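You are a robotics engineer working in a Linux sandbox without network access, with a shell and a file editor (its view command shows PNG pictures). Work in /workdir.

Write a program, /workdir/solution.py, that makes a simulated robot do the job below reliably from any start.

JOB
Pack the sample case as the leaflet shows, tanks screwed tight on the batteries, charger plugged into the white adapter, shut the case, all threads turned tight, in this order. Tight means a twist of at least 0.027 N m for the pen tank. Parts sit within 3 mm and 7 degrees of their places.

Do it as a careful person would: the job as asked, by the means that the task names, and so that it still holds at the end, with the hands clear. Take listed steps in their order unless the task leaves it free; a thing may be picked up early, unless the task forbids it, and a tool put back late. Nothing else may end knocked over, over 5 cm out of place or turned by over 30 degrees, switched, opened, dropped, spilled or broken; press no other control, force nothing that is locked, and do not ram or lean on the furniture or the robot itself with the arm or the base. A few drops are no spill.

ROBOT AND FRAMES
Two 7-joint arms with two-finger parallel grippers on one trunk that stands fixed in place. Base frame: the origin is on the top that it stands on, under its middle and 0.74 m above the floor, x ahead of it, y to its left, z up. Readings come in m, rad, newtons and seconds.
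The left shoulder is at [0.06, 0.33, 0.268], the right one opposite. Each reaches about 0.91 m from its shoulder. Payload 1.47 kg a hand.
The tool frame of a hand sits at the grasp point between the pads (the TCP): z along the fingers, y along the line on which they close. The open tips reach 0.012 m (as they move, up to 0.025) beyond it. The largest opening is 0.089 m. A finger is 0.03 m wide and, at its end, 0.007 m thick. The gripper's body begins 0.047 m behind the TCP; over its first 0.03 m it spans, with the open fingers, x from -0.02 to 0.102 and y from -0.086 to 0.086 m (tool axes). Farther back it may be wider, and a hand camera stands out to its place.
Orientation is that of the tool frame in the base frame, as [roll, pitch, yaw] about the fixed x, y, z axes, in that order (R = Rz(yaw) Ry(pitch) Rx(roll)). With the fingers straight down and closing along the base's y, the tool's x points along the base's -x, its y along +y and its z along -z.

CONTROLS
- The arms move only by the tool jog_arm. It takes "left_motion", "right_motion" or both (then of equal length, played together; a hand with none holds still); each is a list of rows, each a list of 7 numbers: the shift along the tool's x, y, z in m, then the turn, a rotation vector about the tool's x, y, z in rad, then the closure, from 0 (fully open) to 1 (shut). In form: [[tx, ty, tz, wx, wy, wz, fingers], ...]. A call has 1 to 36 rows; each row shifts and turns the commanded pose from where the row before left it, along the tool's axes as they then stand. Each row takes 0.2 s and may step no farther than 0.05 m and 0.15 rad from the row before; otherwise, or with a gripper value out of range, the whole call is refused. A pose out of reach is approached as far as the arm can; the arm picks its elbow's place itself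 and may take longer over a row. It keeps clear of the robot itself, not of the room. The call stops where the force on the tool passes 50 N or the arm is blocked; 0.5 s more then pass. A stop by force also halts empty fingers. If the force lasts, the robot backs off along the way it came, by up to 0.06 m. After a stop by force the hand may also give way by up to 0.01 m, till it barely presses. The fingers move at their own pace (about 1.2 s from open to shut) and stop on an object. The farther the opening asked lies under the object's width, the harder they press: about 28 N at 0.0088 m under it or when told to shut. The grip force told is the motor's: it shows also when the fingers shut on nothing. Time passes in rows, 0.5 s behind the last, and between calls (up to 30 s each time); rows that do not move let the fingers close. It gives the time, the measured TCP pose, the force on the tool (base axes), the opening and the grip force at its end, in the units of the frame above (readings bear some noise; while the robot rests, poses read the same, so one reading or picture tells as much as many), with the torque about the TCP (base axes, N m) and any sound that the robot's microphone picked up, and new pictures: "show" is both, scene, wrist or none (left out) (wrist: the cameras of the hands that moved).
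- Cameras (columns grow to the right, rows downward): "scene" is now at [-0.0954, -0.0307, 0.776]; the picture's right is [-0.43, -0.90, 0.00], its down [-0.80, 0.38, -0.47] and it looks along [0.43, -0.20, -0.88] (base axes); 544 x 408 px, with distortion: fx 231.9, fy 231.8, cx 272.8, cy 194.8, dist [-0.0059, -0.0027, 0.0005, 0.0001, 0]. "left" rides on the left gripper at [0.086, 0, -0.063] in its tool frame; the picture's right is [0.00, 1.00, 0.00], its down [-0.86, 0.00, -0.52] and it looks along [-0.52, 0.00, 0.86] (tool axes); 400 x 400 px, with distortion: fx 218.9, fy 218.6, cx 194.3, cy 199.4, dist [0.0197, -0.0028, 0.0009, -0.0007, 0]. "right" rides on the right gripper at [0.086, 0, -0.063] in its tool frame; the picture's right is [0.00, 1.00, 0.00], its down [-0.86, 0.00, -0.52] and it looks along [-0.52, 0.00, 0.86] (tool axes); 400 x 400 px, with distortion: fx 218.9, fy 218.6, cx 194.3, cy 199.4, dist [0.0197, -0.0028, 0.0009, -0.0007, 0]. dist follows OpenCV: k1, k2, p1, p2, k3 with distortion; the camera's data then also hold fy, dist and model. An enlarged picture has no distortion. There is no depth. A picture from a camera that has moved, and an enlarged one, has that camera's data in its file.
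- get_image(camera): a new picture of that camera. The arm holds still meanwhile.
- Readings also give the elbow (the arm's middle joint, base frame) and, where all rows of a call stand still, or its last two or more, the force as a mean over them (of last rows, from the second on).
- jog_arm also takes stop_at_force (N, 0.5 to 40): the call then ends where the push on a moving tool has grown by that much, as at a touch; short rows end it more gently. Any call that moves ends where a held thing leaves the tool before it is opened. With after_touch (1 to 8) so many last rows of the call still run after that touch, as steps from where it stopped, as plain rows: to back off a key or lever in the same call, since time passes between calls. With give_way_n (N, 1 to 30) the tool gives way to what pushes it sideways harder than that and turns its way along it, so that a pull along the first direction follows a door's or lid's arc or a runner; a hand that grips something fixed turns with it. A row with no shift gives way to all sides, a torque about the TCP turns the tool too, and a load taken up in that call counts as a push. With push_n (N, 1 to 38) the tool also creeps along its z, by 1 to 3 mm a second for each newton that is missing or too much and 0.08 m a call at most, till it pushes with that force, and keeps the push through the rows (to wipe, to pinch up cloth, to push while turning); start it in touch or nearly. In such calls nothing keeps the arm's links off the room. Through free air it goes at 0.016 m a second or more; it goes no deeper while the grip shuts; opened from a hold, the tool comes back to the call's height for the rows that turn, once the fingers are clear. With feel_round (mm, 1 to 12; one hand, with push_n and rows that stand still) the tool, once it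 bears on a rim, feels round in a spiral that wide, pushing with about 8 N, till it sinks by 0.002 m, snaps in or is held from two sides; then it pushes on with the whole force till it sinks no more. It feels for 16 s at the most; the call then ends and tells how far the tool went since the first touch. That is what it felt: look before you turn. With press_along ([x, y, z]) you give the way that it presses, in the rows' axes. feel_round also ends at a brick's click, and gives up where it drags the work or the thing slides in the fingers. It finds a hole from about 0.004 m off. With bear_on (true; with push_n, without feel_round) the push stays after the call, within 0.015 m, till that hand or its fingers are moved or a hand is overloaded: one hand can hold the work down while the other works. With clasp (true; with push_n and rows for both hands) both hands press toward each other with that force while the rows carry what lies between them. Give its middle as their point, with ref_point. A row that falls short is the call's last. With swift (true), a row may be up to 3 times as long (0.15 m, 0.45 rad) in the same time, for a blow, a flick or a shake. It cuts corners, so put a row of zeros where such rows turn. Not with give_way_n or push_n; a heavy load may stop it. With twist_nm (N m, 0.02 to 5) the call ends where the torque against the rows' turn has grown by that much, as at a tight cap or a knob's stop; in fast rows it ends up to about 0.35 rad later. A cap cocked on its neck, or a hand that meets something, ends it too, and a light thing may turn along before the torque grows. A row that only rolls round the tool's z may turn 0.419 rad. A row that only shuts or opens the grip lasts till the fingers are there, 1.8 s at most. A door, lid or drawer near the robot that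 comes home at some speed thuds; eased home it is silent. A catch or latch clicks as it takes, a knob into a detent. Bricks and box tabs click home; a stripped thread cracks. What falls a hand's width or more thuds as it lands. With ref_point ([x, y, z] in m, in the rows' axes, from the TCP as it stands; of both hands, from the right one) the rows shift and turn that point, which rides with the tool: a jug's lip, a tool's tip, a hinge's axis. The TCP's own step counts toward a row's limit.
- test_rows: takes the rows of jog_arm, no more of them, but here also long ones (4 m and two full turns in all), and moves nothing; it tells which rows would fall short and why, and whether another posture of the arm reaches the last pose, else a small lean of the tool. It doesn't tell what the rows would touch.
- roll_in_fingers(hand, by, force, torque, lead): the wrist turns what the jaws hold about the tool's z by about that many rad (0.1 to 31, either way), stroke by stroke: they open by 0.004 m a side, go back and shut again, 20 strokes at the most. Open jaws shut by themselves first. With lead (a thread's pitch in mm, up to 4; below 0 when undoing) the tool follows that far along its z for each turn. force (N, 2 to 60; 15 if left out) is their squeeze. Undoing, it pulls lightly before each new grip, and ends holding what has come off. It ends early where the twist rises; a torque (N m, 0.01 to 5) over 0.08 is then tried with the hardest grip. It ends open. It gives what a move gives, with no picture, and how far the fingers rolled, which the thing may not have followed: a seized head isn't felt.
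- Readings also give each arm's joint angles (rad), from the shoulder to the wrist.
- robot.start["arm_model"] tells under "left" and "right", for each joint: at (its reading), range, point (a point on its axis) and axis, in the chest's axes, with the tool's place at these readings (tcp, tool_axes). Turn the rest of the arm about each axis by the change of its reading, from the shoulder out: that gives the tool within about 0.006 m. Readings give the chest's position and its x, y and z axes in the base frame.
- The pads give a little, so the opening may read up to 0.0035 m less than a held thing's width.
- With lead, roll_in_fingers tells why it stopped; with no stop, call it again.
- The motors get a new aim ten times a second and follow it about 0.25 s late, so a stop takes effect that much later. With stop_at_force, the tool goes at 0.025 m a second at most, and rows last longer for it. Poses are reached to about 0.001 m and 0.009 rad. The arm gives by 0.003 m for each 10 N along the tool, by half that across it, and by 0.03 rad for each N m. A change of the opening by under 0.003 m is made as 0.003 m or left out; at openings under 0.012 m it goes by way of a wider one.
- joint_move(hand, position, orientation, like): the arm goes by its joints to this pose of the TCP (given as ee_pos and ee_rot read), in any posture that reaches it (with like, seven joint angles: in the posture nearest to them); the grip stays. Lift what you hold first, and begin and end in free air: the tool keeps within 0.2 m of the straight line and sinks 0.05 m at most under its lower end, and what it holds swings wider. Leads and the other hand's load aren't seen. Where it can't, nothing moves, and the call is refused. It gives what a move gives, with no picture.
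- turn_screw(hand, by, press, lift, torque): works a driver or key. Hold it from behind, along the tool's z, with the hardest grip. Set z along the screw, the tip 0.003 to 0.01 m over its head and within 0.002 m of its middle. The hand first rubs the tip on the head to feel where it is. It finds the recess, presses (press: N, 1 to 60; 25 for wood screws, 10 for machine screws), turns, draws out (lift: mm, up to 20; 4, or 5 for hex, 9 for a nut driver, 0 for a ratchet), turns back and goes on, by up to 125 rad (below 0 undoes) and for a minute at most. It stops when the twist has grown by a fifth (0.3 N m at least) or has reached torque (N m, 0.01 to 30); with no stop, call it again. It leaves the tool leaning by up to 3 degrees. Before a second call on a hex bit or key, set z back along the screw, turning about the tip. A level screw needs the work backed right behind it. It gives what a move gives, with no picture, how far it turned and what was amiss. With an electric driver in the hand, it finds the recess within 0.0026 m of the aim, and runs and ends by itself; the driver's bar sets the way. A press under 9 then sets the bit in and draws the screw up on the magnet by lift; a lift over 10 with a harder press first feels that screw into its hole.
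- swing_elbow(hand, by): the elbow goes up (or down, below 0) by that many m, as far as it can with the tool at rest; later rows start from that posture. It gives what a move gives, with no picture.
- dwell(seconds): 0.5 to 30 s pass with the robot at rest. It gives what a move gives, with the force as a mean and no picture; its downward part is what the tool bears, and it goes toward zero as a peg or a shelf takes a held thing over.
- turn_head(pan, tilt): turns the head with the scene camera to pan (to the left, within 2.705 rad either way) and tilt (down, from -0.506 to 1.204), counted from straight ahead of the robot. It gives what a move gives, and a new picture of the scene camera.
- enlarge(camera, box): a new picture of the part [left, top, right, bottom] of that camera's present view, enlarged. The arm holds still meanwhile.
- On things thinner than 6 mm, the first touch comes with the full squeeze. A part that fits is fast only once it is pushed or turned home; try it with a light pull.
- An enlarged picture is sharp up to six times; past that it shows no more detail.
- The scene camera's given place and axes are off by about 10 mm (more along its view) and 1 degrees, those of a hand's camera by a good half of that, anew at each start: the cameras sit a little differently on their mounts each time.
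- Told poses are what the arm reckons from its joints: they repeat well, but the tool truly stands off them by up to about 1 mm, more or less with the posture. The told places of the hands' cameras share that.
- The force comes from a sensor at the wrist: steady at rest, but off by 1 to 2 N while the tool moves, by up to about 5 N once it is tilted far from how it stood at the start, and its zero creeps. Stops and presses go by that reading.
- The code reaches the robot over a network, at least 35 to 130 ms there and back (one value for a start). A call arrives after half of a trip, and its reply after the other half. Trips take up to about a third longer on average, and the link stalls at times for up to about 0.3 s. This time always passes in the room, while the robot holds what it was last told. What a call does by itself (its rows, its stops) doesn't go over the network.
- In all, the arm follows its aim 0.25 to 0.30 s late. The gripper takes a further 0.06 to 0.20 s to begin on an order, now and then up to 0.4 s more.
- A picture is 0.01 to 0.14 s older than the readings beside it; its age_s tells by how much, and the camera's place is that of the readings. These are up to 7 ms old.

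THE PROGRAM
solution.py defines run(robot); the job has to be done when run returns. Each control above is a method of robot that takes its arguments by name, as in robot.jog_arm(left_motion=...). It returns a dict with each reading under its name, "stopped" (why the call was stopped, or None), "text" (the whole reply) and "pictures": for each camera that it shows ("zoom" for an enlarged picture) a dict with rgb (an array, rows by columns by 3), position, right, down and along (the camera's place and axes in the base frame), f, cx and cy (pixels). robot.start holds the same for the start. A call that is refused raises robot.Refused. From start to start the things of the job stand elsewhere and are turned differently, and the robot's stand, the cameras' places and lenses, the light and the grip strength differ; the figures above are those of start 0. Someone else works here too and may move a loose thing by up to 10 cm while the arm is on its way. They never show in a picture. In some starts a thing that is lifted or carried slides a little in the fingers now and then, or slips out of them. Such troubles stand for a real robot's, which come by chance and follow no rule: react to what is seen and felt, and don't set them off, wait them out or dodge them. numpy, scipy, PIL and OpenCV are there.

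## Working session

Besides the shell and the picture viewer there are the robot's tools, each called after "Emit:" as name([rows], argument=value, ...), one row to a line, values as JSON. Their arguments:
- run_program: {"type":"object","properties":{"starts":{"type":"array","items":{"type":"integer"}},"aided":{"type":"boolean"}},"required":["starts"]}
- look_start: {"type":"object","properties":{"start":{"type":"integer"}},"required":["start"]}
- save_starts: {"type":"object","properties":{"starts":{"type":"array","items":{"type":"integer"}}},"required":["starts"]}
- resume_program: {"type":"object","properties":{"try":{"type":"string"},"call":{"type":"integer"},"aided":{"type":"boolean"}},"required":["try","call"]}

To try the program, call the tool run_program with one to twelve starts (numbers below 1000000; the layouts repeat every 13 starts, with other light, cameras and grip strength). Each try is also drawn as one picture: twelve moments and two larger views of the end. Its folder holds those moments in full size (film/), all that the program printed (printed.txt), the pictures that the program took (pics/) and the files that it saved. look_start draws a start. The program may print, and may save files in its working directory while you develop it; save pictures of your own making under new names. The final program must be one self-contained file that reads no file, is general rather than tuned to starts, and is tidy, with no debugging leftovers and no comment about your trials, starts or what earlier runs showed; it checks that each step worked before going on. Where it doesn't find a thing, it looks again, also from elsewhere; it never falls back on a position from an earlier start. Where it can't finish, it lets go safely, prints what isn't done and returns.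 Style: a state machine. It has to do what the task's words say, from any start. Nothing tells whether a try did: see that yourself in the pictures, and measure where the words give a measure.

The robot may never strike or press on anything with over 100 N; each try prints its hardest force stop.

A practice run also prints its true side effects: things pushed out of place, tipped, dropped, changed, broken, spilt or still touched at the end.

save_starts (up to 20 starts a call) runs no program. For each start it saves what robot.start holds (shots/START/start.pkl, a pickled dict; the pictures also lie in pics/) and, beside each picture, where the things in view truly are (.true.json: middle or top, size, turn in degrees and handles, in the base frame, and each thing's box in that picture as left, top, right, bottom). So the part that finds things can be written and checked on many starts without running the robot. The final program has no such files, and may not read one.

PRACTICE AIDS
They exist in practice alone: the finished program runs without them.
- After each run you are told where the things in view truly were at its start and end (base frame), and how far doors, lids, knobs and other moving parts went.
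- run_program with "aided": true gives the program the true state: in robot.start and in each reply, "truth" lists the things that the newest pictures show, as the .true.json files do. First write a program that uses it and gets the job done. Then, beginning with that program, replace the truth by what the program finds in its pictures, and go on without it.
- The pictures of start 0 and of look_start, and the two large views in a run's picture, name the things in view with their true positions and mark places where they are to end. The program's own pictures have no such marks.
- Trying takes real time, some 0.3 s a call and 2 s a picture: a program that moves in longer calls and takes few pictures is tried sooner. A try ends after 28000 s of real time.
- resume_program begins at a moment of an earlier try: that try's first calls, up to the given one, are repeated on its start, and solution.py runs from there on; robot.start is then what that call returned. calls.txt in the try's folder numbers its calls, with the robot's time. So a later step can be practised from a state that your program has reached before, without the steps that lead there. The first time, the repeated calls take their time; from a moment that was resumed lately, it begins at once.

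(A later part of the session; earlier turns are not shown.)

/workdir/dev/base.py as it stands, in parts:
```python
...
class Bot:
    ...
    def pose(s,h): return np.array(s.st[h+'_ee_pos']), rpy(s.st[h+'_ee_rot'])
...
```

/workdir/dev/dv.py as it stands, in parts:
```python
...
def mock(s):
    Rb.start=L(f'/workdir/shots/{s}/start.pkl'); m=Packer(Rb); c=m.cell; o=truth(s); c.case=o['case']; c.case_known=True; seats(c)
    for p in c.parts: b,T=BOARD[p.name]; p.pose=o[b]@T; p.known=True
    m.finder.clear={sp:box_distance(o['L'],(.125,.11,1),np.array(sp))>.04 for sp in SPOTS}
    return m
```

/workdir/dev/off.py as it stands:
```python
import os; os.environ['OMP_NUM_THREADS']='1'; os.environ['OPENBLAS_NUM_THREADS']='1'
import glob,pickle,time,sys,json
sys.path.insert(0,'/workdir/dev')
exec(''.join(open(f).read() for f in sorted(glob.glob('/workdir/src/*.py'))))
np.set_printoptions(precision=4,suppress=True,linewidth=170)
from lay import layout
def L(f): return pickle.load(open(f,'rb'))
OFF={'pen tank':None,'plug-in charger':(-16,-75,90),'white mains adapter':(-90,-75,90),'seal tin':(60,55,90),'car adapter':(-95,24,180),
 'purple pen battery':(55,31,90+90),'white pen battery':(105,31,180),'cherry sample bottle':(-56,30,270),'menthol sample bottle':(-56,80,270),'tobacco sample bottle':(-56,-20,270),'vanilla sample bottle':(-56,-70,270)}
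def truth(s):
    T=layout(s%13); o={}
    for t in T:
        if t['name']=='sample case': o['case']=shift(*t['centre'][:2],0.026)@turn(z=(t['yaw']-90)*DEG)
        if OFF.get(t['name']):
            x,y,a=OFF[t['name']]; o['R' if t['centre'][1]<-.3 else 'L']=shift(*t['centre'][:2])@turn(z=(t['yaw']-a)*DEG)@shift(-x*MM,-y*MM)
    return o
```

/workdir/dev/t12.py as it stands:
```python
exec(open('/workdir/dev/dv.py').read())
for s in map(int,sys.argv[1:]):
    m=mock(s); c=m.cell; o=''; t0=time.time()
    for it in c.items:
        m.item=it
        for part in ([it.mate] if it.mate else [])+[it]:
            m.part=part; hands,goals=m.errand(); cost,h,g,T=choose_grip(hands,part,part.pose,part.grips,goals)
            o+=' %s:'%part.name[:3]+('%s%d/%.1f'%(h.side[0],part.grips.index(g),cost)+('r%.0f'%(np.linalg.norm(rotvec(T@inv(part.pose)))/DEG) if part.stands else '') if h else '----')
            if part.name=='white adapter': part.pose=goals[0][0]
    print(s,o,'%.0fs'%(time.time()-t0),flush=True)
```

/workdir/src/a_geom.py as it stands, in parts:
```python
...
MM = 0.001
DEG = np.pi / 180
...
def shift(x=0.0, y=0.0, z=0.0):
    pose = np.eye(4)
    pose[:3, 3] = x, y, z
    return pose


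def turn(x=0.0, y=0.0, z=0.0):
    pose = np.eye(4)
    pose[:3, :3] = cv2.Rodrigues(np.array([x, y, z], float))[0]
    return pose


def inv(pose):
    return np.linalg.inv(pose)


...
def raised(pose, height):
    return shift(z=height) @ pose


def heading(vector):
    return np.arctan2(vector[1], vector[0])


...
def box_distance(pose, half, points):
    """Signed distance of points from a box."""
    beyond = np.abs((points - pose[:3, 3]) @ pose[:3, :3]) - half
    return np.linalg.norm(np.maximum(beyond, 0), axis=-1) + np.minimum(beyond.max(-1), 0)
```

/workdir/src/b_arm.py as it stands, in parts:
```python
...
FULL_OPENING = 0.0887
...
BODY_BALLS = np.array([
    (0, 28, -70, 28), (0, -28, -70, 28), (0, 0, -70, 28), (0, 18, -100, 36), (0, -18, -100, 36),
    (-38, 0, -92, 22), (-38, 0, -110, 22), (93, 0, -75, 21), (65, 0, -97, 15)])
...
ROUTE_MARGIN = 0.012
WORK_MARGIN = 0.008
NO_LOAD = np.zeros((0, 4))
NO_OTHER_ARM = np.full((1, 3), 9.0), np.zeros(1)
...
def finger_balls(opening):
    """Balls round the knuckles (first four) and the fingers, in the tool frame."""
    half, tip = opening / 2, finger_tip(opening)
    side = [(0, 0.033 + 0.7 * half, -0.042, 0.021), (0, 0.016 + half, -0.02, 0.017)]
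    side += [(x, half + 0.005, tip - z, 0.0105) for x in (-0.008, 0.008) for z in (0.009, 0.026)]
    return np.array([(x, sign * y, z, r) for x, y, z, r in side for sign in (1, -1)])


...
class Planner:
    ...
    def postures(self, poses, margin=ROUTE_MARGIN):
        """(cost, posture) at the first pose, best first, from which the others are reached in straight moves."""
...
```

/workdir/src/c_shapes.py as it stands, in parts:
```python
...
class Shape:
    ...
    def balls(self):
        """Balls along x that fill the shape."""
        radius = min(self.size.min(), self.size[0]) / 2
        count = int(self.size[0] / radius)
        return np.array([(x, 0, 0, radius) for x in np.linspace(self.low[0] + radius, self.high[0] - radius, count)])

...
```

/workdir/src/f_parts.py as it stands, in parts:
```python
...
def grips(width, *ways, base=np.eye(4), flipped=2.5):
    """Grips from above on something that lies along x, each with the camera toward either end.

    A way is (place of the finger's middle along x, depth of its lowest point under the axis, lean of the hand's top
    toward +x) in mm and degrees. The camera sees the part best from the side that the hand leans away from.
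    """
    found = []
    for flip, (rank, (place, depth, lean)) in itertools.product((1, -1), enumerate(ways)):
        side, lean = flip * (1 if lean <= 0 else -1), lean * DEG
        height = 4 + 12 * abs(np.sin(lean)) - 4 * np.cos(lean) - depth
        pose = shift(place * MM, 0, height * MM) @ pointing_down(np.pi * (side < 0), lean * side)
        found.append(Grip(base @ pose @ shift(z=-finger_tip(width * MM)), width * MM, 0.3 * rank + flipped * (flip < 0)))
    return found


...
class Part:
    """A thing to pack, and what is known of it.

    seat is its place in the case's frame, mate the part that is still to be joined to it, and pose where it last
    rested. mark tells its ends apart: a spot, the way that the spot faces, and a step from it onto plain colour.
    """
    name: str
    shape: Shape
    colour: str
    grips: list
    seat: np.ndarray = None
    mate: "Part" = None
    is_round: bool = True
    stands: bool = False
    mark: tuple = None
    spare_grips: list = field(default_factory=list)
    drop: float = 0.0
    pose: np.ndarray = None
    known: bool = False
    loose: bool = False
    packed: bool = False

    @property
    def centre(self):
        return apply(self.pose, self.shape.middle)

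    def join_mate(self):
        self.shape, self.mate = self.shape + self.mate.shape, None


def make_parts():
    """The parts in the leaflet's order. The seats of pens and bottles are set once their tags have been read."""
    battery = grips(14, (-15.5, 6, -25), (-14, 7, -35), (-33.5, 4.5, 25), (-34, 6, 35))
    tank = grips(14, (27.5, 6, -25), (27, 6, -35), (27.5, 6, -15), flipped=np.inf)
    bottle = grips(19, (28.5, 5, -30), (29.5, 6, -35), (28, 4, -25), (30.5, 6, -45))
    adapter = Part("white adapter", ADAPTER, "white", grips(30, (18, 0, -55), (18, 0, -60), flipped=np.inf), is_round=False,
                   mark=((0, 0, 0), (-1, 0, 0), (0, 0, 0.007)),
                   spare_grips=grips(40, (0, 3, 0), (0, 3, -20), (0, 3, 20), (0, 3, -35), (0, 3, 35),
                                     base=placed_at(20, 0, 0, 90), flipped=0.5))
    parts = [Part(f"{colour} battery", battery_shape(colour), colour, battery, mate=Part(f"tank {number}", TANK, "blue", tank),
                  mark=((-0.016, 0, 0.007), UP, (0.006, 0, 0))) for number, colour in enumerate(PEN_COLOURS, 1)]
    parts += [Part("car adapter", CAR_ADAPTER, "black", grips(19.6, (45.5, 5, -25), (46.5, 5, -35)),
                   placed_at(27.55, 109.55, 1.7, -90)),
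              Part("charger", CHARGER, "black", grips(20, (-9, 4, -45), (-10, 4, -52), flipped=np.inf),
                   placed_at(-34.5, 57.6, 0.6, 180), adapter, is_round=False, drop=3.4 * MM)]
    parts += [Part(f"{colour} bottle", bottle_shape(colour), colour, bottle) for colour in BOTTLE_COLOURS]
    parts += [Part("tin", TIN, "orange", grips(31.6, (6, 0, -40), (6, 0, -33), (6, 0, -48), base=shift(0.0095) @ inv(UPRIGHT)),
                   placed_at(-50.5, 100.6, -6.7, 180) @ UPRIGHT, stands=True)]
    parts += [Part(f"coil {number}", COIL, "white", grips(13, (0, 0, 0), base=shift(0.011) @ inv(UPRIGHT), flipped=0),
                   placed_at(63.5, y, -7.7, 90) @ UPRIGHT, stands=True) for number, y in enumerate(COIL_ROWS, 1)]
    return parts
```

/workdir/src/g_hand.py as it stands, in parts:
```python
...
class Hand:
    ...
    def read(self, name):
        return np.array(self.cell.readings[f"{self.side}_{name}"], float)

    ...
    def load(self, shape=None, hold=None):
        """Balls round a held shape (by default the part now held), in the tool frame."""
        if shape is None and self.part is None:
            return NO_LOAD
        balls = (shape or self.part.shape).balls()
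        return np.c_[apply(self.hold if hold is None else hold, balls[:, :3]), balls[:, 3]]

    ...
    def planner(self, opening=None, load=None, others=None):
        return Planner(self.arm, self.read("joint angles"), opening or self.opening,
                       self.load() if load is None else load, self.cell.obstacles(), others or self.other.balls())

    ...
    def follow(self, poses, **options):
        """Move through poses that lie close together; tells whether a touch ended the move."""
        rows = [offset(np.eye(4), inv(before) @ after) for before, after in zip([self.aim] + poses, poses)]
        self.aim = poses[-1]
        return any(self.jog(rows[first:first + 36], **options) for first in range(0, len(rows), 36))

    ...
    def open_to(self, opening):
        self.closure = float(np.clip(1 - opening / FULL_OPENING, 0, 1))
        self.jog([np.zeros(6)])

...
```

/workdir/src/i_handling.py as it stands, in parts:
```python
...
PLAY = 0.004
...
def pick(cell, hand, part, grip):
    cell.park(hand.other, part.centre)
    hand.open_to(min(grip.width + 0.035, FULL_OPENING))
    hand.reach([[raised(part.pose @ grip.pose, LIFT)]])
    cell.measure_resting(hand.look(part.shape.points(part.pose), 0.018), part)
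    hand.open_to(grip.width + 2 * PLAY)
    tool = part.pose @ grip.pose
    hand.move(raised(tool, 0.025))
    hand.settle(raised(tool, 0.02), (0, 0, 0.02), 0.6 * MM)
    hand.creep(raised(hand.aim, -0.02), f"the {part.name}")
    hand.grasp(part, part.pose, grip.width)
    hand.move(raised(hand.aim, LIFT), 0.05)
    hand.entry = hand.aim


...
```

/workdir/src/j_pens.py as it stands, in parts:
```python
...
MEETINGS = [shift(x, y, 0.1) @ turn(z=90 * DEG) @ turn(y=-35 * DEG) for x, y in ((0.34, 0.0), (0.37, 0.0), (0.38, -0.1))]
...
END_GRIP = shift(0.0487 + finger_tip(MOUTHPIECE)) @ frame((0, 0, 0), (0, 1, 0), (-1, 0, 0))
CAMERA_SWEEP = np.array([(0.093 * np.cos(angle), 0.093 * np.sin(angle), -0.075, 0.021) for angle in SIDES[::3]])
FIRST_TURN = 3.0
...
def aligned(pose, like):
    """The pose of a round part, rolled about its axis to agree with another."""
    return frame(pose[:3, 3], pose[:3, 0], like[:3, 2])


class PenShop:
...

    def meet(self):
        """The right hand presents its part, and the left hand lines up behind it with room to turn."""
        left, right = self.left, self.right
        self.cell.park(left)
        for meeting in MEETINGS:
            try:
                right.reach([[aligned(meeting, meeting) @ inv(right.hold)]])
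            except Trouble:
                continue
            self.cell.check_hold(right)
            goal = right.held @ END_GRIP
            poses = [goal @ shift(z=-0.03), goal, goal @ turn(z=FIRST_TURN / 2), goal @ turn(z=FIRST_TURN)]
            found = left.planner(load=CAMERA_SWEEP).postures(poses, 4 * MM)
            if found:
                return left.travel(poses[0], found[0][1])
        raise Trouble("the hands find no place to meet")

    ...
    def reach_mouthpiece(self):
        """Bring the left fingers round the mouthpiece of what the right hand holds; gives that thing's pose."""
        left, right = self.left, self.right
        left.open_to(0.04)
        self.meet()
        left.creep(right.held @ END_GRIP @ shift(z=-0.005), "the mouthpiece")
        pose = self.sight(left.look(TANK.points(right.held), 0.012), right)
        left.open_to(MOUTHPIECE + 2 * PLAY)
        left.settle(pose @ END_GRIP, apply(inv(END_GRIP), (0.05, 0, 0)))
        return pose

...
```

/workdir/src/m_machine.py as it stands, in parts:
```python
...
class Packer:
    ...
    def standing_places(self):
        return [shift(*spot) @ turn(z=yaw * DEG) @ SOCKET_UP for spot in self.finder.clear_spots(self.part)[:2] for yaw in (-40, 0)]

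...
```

```bash
cd /workdir; sed -i 's/0.3 \* rank + flipped \* (flip < 0))/0.6 * rank + (flipped if flip < 0 else 0))/' src/f_parts.py; python3 dev/t12.py 0 1 2 3 4 5 6 > /tmp/o1 & python3 dev/t12.py 7 8 9 10 11 12 > /tmp/o2; wait; cat /tmp/o1 /tmp/o2 | cut -c1-100
cat > /tmp/a.py <<'E'
exec(open('/workdir/dev/dv.py').read())
def why(m,h,T,w,load=NO_LOAD):
    pl=h.planner(w,load,NO_OTHER_ARM); r=pl.postures([raised(T,LIFT),T],-.5); o=''
    if not r: return 'unreachable'
    q=r[0][1]; e,g=pl.follow(q[None],[raised(T,LIFT),T])
    for J in(q,e[0]):
        C,R=h.arm.balls(J,pl.tool_balls); G=np.array([box_distance(p,hf,C)-R for p,hf in pl.boxes]); G[:,~pl.moving]=9; b,k=np.unravel_index(G.argmin(),G.shape)
        o+=' box%d ball%d %.0f low %.0f|'%(b,k,G.min()*1000,1000*(C[:,2]-R)[pl.moving&~pl.tips].min())
    return '%.0f'%(g[0]*1000)+o
if __name__=='__main__':
  m=mock(11); p=[p for p in m.cell.parts if p.name=='car adapter'][0]; print(p.centre,heading(p.pose[:3,0])/DEG)
  for g in p.grips:
    for h in(m.left,m.right): print(h.side,why(m,h,p.pose@g.pose,g.width+.008),'   seat',why(m,h,m.cell.case@p.seat@g.pose,g.width+.008))
E
cp /tmp/a.py dev/why.py; python3 /tmp/a.py
```

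```text
0  tan:r0/1.3 whi:r0/2.4 tan:r0/1.4 pur:r0/3.0 car:r0/3.1 whi:---- cha:l1/3.3 red:r0/2.8 yel:r0/2.7 
1  tan:r0/1.7 whi:r0/2.7 tan:r0/1.7 pur:r0/2.9 car:r0/2.7 whi:l0/2.9 cha:l1/3.1 red:r0/2.5 yel:r0/2.
2  tan:r0/2.2 whi:r2/4.1 tan:---- pur:r2/4.2 car:r0/2.8 whi:l1/3.4 cha:---- red:r0/2.8 yel:r0/2.9 gr
3  tan:r0/1.7 whi:r2/2.8 tan:r0/1.7 pur:r2/3.0 car:r0/2.7 whi:l1/3.3 cha:l1/3.1 red:r0/2.8 yel:r0/2.
4  tan:r0/1.4 whi:r0/2.3 tan:r0/1.5 pur:r0/2.6 car:r0/2.6 whi:l0/2.9 cha:l1/3.1 red:r0/2.9 yel:r0/2.
5  tan:r0/1.7 whi:r0/2.7 tan:r0/1.9 pur:r0/2.9 car:r0/2.4 whi:l0/2.8 cha:l1/3.1 red:r0/2.7 yel:r0/2.
6  tan:r0/1.7 whi:r0/2.6 tan:r0/1.7 pur:r0/2.6 car:r0/2.8 whi:l0/2.8 cha:l1/3.1 red:r0/2.5 yel:r0/2.
7  tan:r0/1.7 whi:r0/2.6 tan:r0/1.7 pur:r0/2.9 car:r0/2.9 whi:l0/2.9 cha:l1/3.1 red:r0/2.9 yel:r0/2.
8  tan:r0/1.7 whi:r0/2.7 tan:r0/1.7 pur:r0/2.9 car:l0/1.7 whi:l0/2.8 cha:l1/3.0 red:r0/2.7 yel:r0/2.
9  tan:r0/2.0 whi:r0/3.0 tan:r0/1.9 pur:r0/3.0 car:r0/2.5 whi:l0/2.9 cha:l0/3.2 red:r0/2.6 yel:r0/2.
10  tan:r0/2.2 whi:r0/3.1 tan:r0/2.7 pur:r0/3.2 car:r0/2.4 whi:l1/3.2 cha:l1/3.5 red:r0/2.6 yel:r0/2
11  tan:r0/1.7 whi:r0/2.8 tan:r0/1.7 pur:r0/3.1 car:---- whi:l0/2.9 cha:l1/3.1 red:r0/2.7 yel:r0/2.4
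12  tan:r0/1.7 whi:r0/2.8 tan:r0/1.7 pur:r0/3.2 car:r0/2.7 whi:l0/2.9 cha:l1/3.1 red:r0/3.0 yel:r0/2
[0.1251 0.0412 0.02  ] -75.0
left -45 box5 ball15 -45 low 94| box5 ball15 -15 low 44|    seat 32 box6 ball38 66 low 102| box6 ball22 53 low 52|
right -3 box2 ball22 -3 low 94| box2 ball22 -3 low 44|    seat 32 box6 ball38 66 low 102| box6 ball38 59 low 52|
left -23 box4 ball15 -19 low 92| box5 ball15 -23 low 42|    seat 30 box6 ball38 66 low 100| box6 ball38 58 low 50|
right 8 box2 ball19 10 low 92| box1 ball38 8 low 42|    seat 30 box6 ball6 38 low 100| box6 ball6 33 low 50|
left -25 box5 ball15 -25 low 94| box1 ball39 -1 low 44|    seat 32 box6 ball39 66 low 102| box6 ball22 53 low 52|
right -1 box2 ball22 -1 low 94| box1 ball39 -1 low 44|    seat 32 box6 ball39 66 low 102| box6 ball39 59 low 52|
left 5 box4 ball15 5 low 80| box1 ball39 8 low 30|    seat 18 box6 ball39 66 low 88| box6 ball39 58 low 38|
right 8 box1 ball41 10 low 80| box1 ball39 8 low 30|    seat 18 box6 ball39 66 low 88| box6 ball39 58 low 38|
```

```bash
cd /workdir; cat > /tmp/a.py <<'E'
__name__='x'; exec(open('/workdir/dev/why.py').read())
for s in(2,10):
  m=mock(s); P={p.name:p for p in m.cell.parts}
  p=P['tank 2']; print(s,p.centre)
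  for w in((27.5,6,-25),(27,6,-35),(27.5,6,-15),(24,6,-5),(10.5,5,20)):
    for g in grips(14,w): print(w,why(m,m.right,p.pose@g.pose,g.width+.008))
m=mock(2); P={p.name:p for p in m.cell.parts}; p=P['charger']; m.item=p; m.part=p.mate; A=m.standing_places(); print([a[:2,3] for a in A])
for g in p.grips[:2]:
    for h in(m.left,m.right): print(h.side,why(m,h,p.pose@g.pose,g.width+.008),'\n   plug',why(m,h,A[0]@g.pose,g.width+.008),'\n   plug',why(m,h,A[1]@g.pose,g.width+.008),'\n   seat',why(m,h,m.cell.case@p.seat@g.pose,g.width+.008))
E
python3 /tmp/a.py
```

```text
Traceback (most recent call last):
  File "/tmp/a.py", line 1, in <module>
    __name__='x'; exec(open('/workdir/dev/why.py').read())
                  ~~~~^^^^^^^^^^^^^^^^^^^^^^^^^^^^^^^^^^^^
  File "<string>", line 1, in <module>
  File "<string>", line 1, in <module>
  File "<string>", line 4, in <module>
  File "<string>", line 790, in <module>
AttributeError: 'NoneType' object has no attribute '__dict__'. Did you mean: '__dir__'?
```

```bash
cd /workdir; sed -i 's/mate: "Part" = None/mate: object = None/' src/f_parts.py; python3 /tmp/a.py
```

```text
2 [0.2876 0.0262 0.02  ]
(27.5, 6, -25) -10 box6 ball28 -2 low 93| box6 ball27 -10 low 43|
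(27.5, 6, -25) -10 box6 ball28 -2 low 93| box6 ball27 -10 low 43|
(27, 6, -35) -19 box6 ball33 -17 low 91| box6 ball28 -19 low 41|
(27, 6, -35) -19 box6 ball32 -17 low 79| box6 ball28 -19 low 29|
(27.5, 6, -15) 7 box6 ball35 11 low 94| box6 ball35 7 low 44|
(27.5, 6, -15) 2 box6 ball36 9 low 94| box6 ball36 2 low 44|
(24, 6, -5) 22 box6 ball35 23 low 93| box6 ball35 22 low 43|
(24, 6, -5) -0 box6 ball36 7 low 93| box6 ball36 -0 low 43|
(10.5, 5, 20) 10 box6 ball36 13 low 95| box6 ball36 10 low 45|
(10.5, 5, 20) 25 box6 ball43 55 low 95| box6 ball43 56 low 45|
10 [ 0.3069 -0.0102  0.02  ]
(27.5, 6, -25) 10 box6 ball33 15 low 93| box6 ball33 10 low 43|
(27.5, 6, -25) 9 box6 ball32 15 low 93| box6 ball36 9 low 43|
(27, 6, -35) -6 box6 ball33 1 low 91| box6 ball33 -6 low 41|
(27, 6, -35) -6 box6 ball32 1 low 79| box6 ball32 -6 low 29|
(27.5, 6, -15) 18 box6 ball33 32 low 94| box6 ball23 18 low 44|
(27.5, 6, -15) 13 box6 ball36 20 low 94| box6 ball36 13 low 44|
(24, 6, -5) 23 box6 ball34 42 low 93| box6 ball22 31 low 43|
(24, 6, -5) 16 box6 ball36 24 low 93| box6 ball36 16 low 43|
(10.5, 5, 20) 25 box6 ball6 33 low 95| box6 ball36 28 low 45|
(10.5, 5, 20) 25 box6 ball43 61 low 95| box6 ball43 59 low 45|
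[array([0.33, 0.25]), array([0.33, 0.25]), array([0.36, 0.25]), array([0.36, 0.25])]
left 5 box6 ball39 5 low 90| box6 ball39 5 low 40| 
   plug 13 box4 ball16 60 low 83| box4 ball16 71 low 33| 
   plug 13 box4 ball16 19 low 83| box4 ball16 24 low 33| 
   seat unreachable
right 5 box6 ball39 5 low 90| box6 ball39 5 low 40| 
   plug 13 box6 ball7 82 low 83| box6 ball7 79 low 33| 
   plug unreachable 
   seat 27 box6 ball6 37 low 97| box6 ball6 37 low 47|
left 7 box6 ball39 7 low 88| box6 ball39 7 low 38| 
   plug 31 box4 ball16 44 low 101| box4 ball16 56 low 51| 
   plug 31 box4 ball16 34 low 101| box4 ball16 52 low 51| 
   seat unreachable
right 7 box6 ball39 7 low 88| box6 ball39 7 low 38| 
   plug 31 box6 ball7 85 low 101| box6 ball7 82 low 51| 
   plug unreachable 
   seat 24 box6 ball6 33 low 94| box6 ball6 33 low 44|
```

```bash
cd /workdir; python3 - <<'E'
def sub(f,a,b,n=1):
    s=open(f).read(); assert a in s,(f,a); open(f,'w').write(s.replace(a,b) if n==0 else s.replace(a,b,n))
sub('src/b_arm.py','tip - z, 0.0105)','tip - z, 0.0085)')
sub('src/b_arm.py','WORK_MARGIN = 0.008','WORK_MARGIN = 0.007')
sub('src/f_parts.py','(27.5, 6, -25), (27, 6, -35), (27.5, 6, -15), flipped','(27.5, 6, -25), (27.5, 6, -15), (10.5, 5, 20), flipped')
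sub('src/i_handling.py','''    hand.open_to(min(grip.width + 0.035, FULL_OPENING))
''','''    hand.open_to(grip.width + 2 * PLAY)
''')
sub('src/i_handling.py','''0.018), part)
    hand.open_to(grip.width + 2 * PLAY)
''','''0.018), part)
''')
sub('src/j_pens.py','''    def meet(self):
        """The right hand presents its part, and the left hand lines up behind it with room to turn."""''','''    def meet(self, swing):
        """The right hand presents its part, and the left hand lines up behind it with room to roll by an angle."""''')
sub('src/j_pens.py','''goal, goal @ turn(z=FIRST_TURN / 2), goal @ turn(z=FIRST_TURN)]
            found = left.planner(load=CAMERA_SWEEP)''','''goal, goal @ turn(z=swing / 2), goal @ turn(z=swing)]
            found = left.planner(load=CAMERA_SWEEP if swing else NO_LOAD)''')
sub('src/j_pens.py','''        self.meet()
        left.creep''','''        self.meet(FIRST_TURN if right.part.loose else 0.0)
        left.creep''')
sub('src/j_pens.py','''        self.meet()
''','''        self.meet(FIRST_TURN)
''')
sub('src/j_pens.py','aligned(meeting, meeting)','meeting')
E
python3 dev/t12.py 0 2 3 10 11 | cut -c1-100
cat > /tmp/a.py <<'E'
__name__='x'; exec(open('/workdir/dev/why.py').read())
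for s in (0,2,3,7,10):
  m=mock(s); P={p.name:p for p in m.cell.parts}; o=''
  for n,sw in(('tank 1',0),('white battery',3.)):
    for g in P[n].grips[:3]:
      for M in MEETINGS:
        r=m.right.planner(.014,m.right.load(P[n].shape,inv(g.pose)),NO_OTHER_ARM).postures([M@g.pose],WORK_MARGIN)
        if not r: o+=' R-'; continue
        T=M@END_GRIP; pl=m.left.planner(.017 if sw else .04,CAMERA_SWEEP if sw else NO_LOAD,m.right.arm.balls(r[0][1],np.vstack([BODY_BALLS*MM,finger_balls(.014)]))); ps=[T@shift(z=-.03),T,T@turn(z=sw/2),T@turn(z=sw)]
        l=pl.postures(ps,-.1); o+=' %.0f'%(1000*pl.follow(l[0][1][None],ps)[1][0]) if l else ' L-'
      o+=' |'
    o+='|'
  print(s,o)
m=mock(0); P={p.name:p for p in m.cell.parts}; p=P['white adapter']; print(p.centre)
for g in p.spare_grips: print(why(m,m.left,p.pose@g.pose,g.width+.008),why(m,m.right,p.pose@g.pose,g.width+.008))
E
python3 /tmp/a.py
```

```text
0  tan:r0/1.3 whi:r0/2.4 tan:r0/1.4 pur:r0/3.0 car:r0/3.1 whi:---- cha:l1/3.2 red:r0/2.8 yel:r0/2.7 
2  tan:r1/2.0 whi:r2/4.1 tan:r1/3.0 pur:r2/4.2 car:r0/2.8 whi:l1/3.4 cha:r1/4.9 red:r0/2.8 yel:r0/2.
3  tan:r0/1.7 whi:r2/2.8 tan:r0/1.7 pur:r2/3.0 car:r0/2.7 whi:l1/3.3 cha:l1/3.1 red:r0/2.8 yel:r0/2.
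10  tan:r1/2.1 whi:r0/3.1 tan:r1/2.6 pur:r0/3.2 car:r0/2.4 whi:l1/3.2 cha:l1/3.5 red:r0/2.6 yel:r0/2
11  tan:r0/1.7 whi:r0/2.8 tan:r0/1.7 pur:r0/3.1 car:r1/4.3 whi:l0/2.9 cha:l1/3.1 red:r0/2.7 yel:r0/2
0  41 36 34 | 33 33 33 | 14 14 14 || 40 35 34 | 40 35 34 | 40 35 34 ||
2  41 37 34 | 33 33 33 | 14 14 14 || 40 36 34 | 40 36 34 | 40 36 34 ||
3  41 37 34 | 33 33 33 | 14 14 14 || 40 36 34 | 40 36 34 | 40 36 34 ||
7  41 37 34 | 33 33 33 | 14 14 14 || 40 36 34 | 40 36 34 | 40 36 34 ||
10  41 36 34 | 33 33 33 | 14 14 14 || 40 35 34 | 40 35 34 | 40 35 34 ||
[ 0.1781 -0.0439  0.02  ]
-27 box6 ball36 -27 low 94| box6 ball36 -19 low 44| -27 box6 ball36 -27 low 94| box6 ball36 -19 low 44|
-19 box6 ball36 -19 low 96| box6 ball36 -12 low 46| -19 box6 ball36 -19 low 96| box6 ball36 -12 low 46|
-46 box6 ball32 -46 low 96| box6 ball27 -41 low 46| -46 box6 ball32 -46 low 96| box6 ball27 -41 low 46|
-8 box6 ball36 -8 low 94| box6 ball36 -3 low 44| -8 box6 ball36 -8 low 94| box6 ball36 -3 low 44|
-51 box6 ball28 -48 low 94| box6 ball27 -51 low 44| -51 box6 ball28 -48 low 94| box6 ball27 -51 low 44|
-18 box6 ball28 -18 low 94| box6 ball27 -15 low 44| -18 box6 ball28 -18 low 94| box6 ball27 -15 low 44|
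7 box6 ball34 7 low 96| box6 ball34 13 low 46| 7 box6 ball34 7 low 96| box6 ball34 13 low 46|
-46 box6 ball33 -46 low 96| box6 ball27 -41 low 46| -46 box6 ball33 -46 low 96| box6 ball27 -41 low 46|
11 box6 ball42 19 low 81| box6 ball42 21 low 31| 11 box6 ball42 19 low 81| box6 ball42 21 low 31|
-51 box6 ball28 -48 low 81| box6 ball27 -51 low 31| -51 box6 ball28 -48 low 82| box6 ball27 -51 low 31|
```

```bash
cd /workdir && ls -la . src dev && wc -l src/*.py
```

```text
.:
total 112
drwxr-xr-x 10 agent agent  4096 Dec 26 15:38 .
drwxr-xr-x 22 root  root   4096 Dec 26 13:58 ..
drwxr-xr-x  2 agent agent  4096 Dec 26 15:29 __pycache__
drwxr-xr-x  2 agent agent  4096 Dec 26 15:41 dev
drwxr-xr-x  3 agent agent  4096 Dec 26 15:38 old
drwxr-xr-x  2 agent agent  4096 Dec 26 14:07 pics
drwxr-xr-x 24 agent agent  4096 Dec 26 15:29 runs
drwxr-xr-x 15 agent agent  4096 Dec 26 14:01 shots
-rw-r--r--  1 agent agent 62414 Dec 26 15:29 solution.py
drwxr-xr-x  2 agent agent  4096 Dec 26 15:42 src
drwxr-xr-x  3 agent agent  4096 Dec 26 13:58 start0

dev:
total 40168
drwxr-xr-x  2 agent agent     4096 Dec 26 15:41 .
drwxr-xr-x 10 agent agent     4096 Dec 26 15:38 ..
-rw-r--r--  1 agent agent     4817 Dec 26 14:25 ba.py
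-rw-r--r--  1 agent agent     2308 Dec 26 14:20 base.py
-rw-r--r--  1 agent agent     1888 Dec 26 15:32 col.py
-rw-r--r--  1 agent agent     4914 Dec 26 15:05 dims.py
-rw-r--r--  1 agent agent     2475 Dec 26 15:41 dv.py
-rw-r--r--  1 agent agent     1487 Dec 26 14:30 e1.py
-rw-r--r--  1 agent agent     1757 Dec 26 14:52 e2.py
-rw-r--r--  1 agent agent     1315 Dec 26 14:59 e3.py
-rw-r--r--  1 agent agent      288 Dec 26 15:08 e4.py
-rw-r--r--  1 agent agent     1720 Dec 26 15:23 e5.py
-rw-r--r--  1 agent agent     1670 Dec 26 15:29 e6.py
-rw-r--r--  1 agent agent     3043 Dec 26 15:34 f1.py
-rw-r--r--  1 agent agent     1173 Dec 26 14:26 fe.pkl
-rw-r--r--  1 agent agent     1748 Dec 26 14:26 he.pkl
-rw-r--r--  1 agent agent     1528 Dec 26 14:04 kin.py
-rw-r--r--  1 agent agent     1066 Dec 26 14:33 lay.py
-rwxr-xr-x  1 agent agent       90 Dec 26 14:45 mk.sh
-rw-r--r--  1 agent agent      850 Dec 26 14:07 mont.py
-rw-r--r--  1 agent agent     1129 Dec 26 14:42 ms.pkl
-rw-r--r--  1 agent agent     1055 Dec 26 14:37 off.py
-rw-r--r--  1 agent agent     1091 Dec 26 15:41 ov.py
-rw-r--r--  1 agent agent     2313 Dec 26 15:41 probe.py
-rw-r--r--  1 agent agent      484 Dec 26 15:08 sv.py
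-rw-r--r--  1 agent agent      667 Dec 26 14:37 t1.py
-rw-r--r--  1 agent agent     1197 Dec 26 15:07 t10.py
-rw-r--r--  1 agent agent      885 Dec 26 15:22 t11.py
-rw-r--r--  1 agent agent      627 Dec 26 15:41 t12.py
-rw-r--r--  1 agent agent      819 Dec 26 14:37 t2.py
-rw-r--r--  1 agent agent     2372 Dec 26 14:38 t3.py
-rw-r--r--  1 agent agent     2096 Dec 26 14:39 t4.py
-rw-r--r--  1 agent agent     1243 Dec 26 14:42 t5.py
-rw-r--r--  1 agent agent     1360 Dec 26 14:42 t6.py
-rw-r--r--  1 agent agent     1405 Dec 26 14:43 t7.py
-rw-r--r--  1 agent agent     1465 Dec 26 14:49 t8.py
-rw-r--r--  1 agent agent      590 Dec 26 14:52 t9.py
-rw-r--r--  1 agent agent     1547 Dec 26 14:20 util.py
-rw-r--r--  1 agent agent 40957390 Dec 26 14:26 views.pkl
-rw-r--r--  1 agent agent     1281 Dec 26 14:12 vis0.py
-rw-r--r--  1 agent agent      860 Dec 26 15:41 why.py

src:
total 120
drwxr-xr-x  2 agent agent  4096 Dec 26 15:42 .
drwxr-xr-x 10 agent agent  4096 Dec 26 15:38 ..
-rw-r--r--  1 agent agent  2985 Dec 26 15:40 a_geom.py
-rw-r--r--  1 agent agent 11955 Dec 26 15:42 b_arm.py
-rw-r--r--  1 agent agent  8186 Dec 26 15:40 c_shapes.py
-rw-r--r--  1 agent agent 13063 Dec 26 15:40 d_vision.py
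-rw-r--r--  1 agent agent  3594 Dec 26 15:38 e_models.py
-rw-r--r--  1 agent agent  4231 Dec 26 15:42 f_parts.py
-rw-r--r--  1 agent agent 10467 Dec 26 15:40 g_hand.py
-rw-r--r--  1 agent agent  5905 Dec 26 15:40 h_cell.py
-rw-r--r--  1 agent agent  8755 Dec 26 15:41 h_finder.py
-rw-r--r--  1 agent agent  5462 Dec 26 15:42 i_handling.py
-rw-r--r--  1 agent agent 10794 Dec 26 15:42 j_pens.py
-rw-r--r--  1 agent agent  7487 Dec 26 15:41 m_machine.py
  103 src/a_geom.py
  208 src/b_arm.py
  142 src/c_shapes.py
  232 src/d_vision.py
   68 src/e_models.py
   90 src/f_parts.py
  203 src/g_hand.py
  117 src/h_cell.py
  151 src/h_finder.py
  113 src/i_handling.py
  216 src/j_pens.py
  191 src/m_machine.py
 1834 total
```

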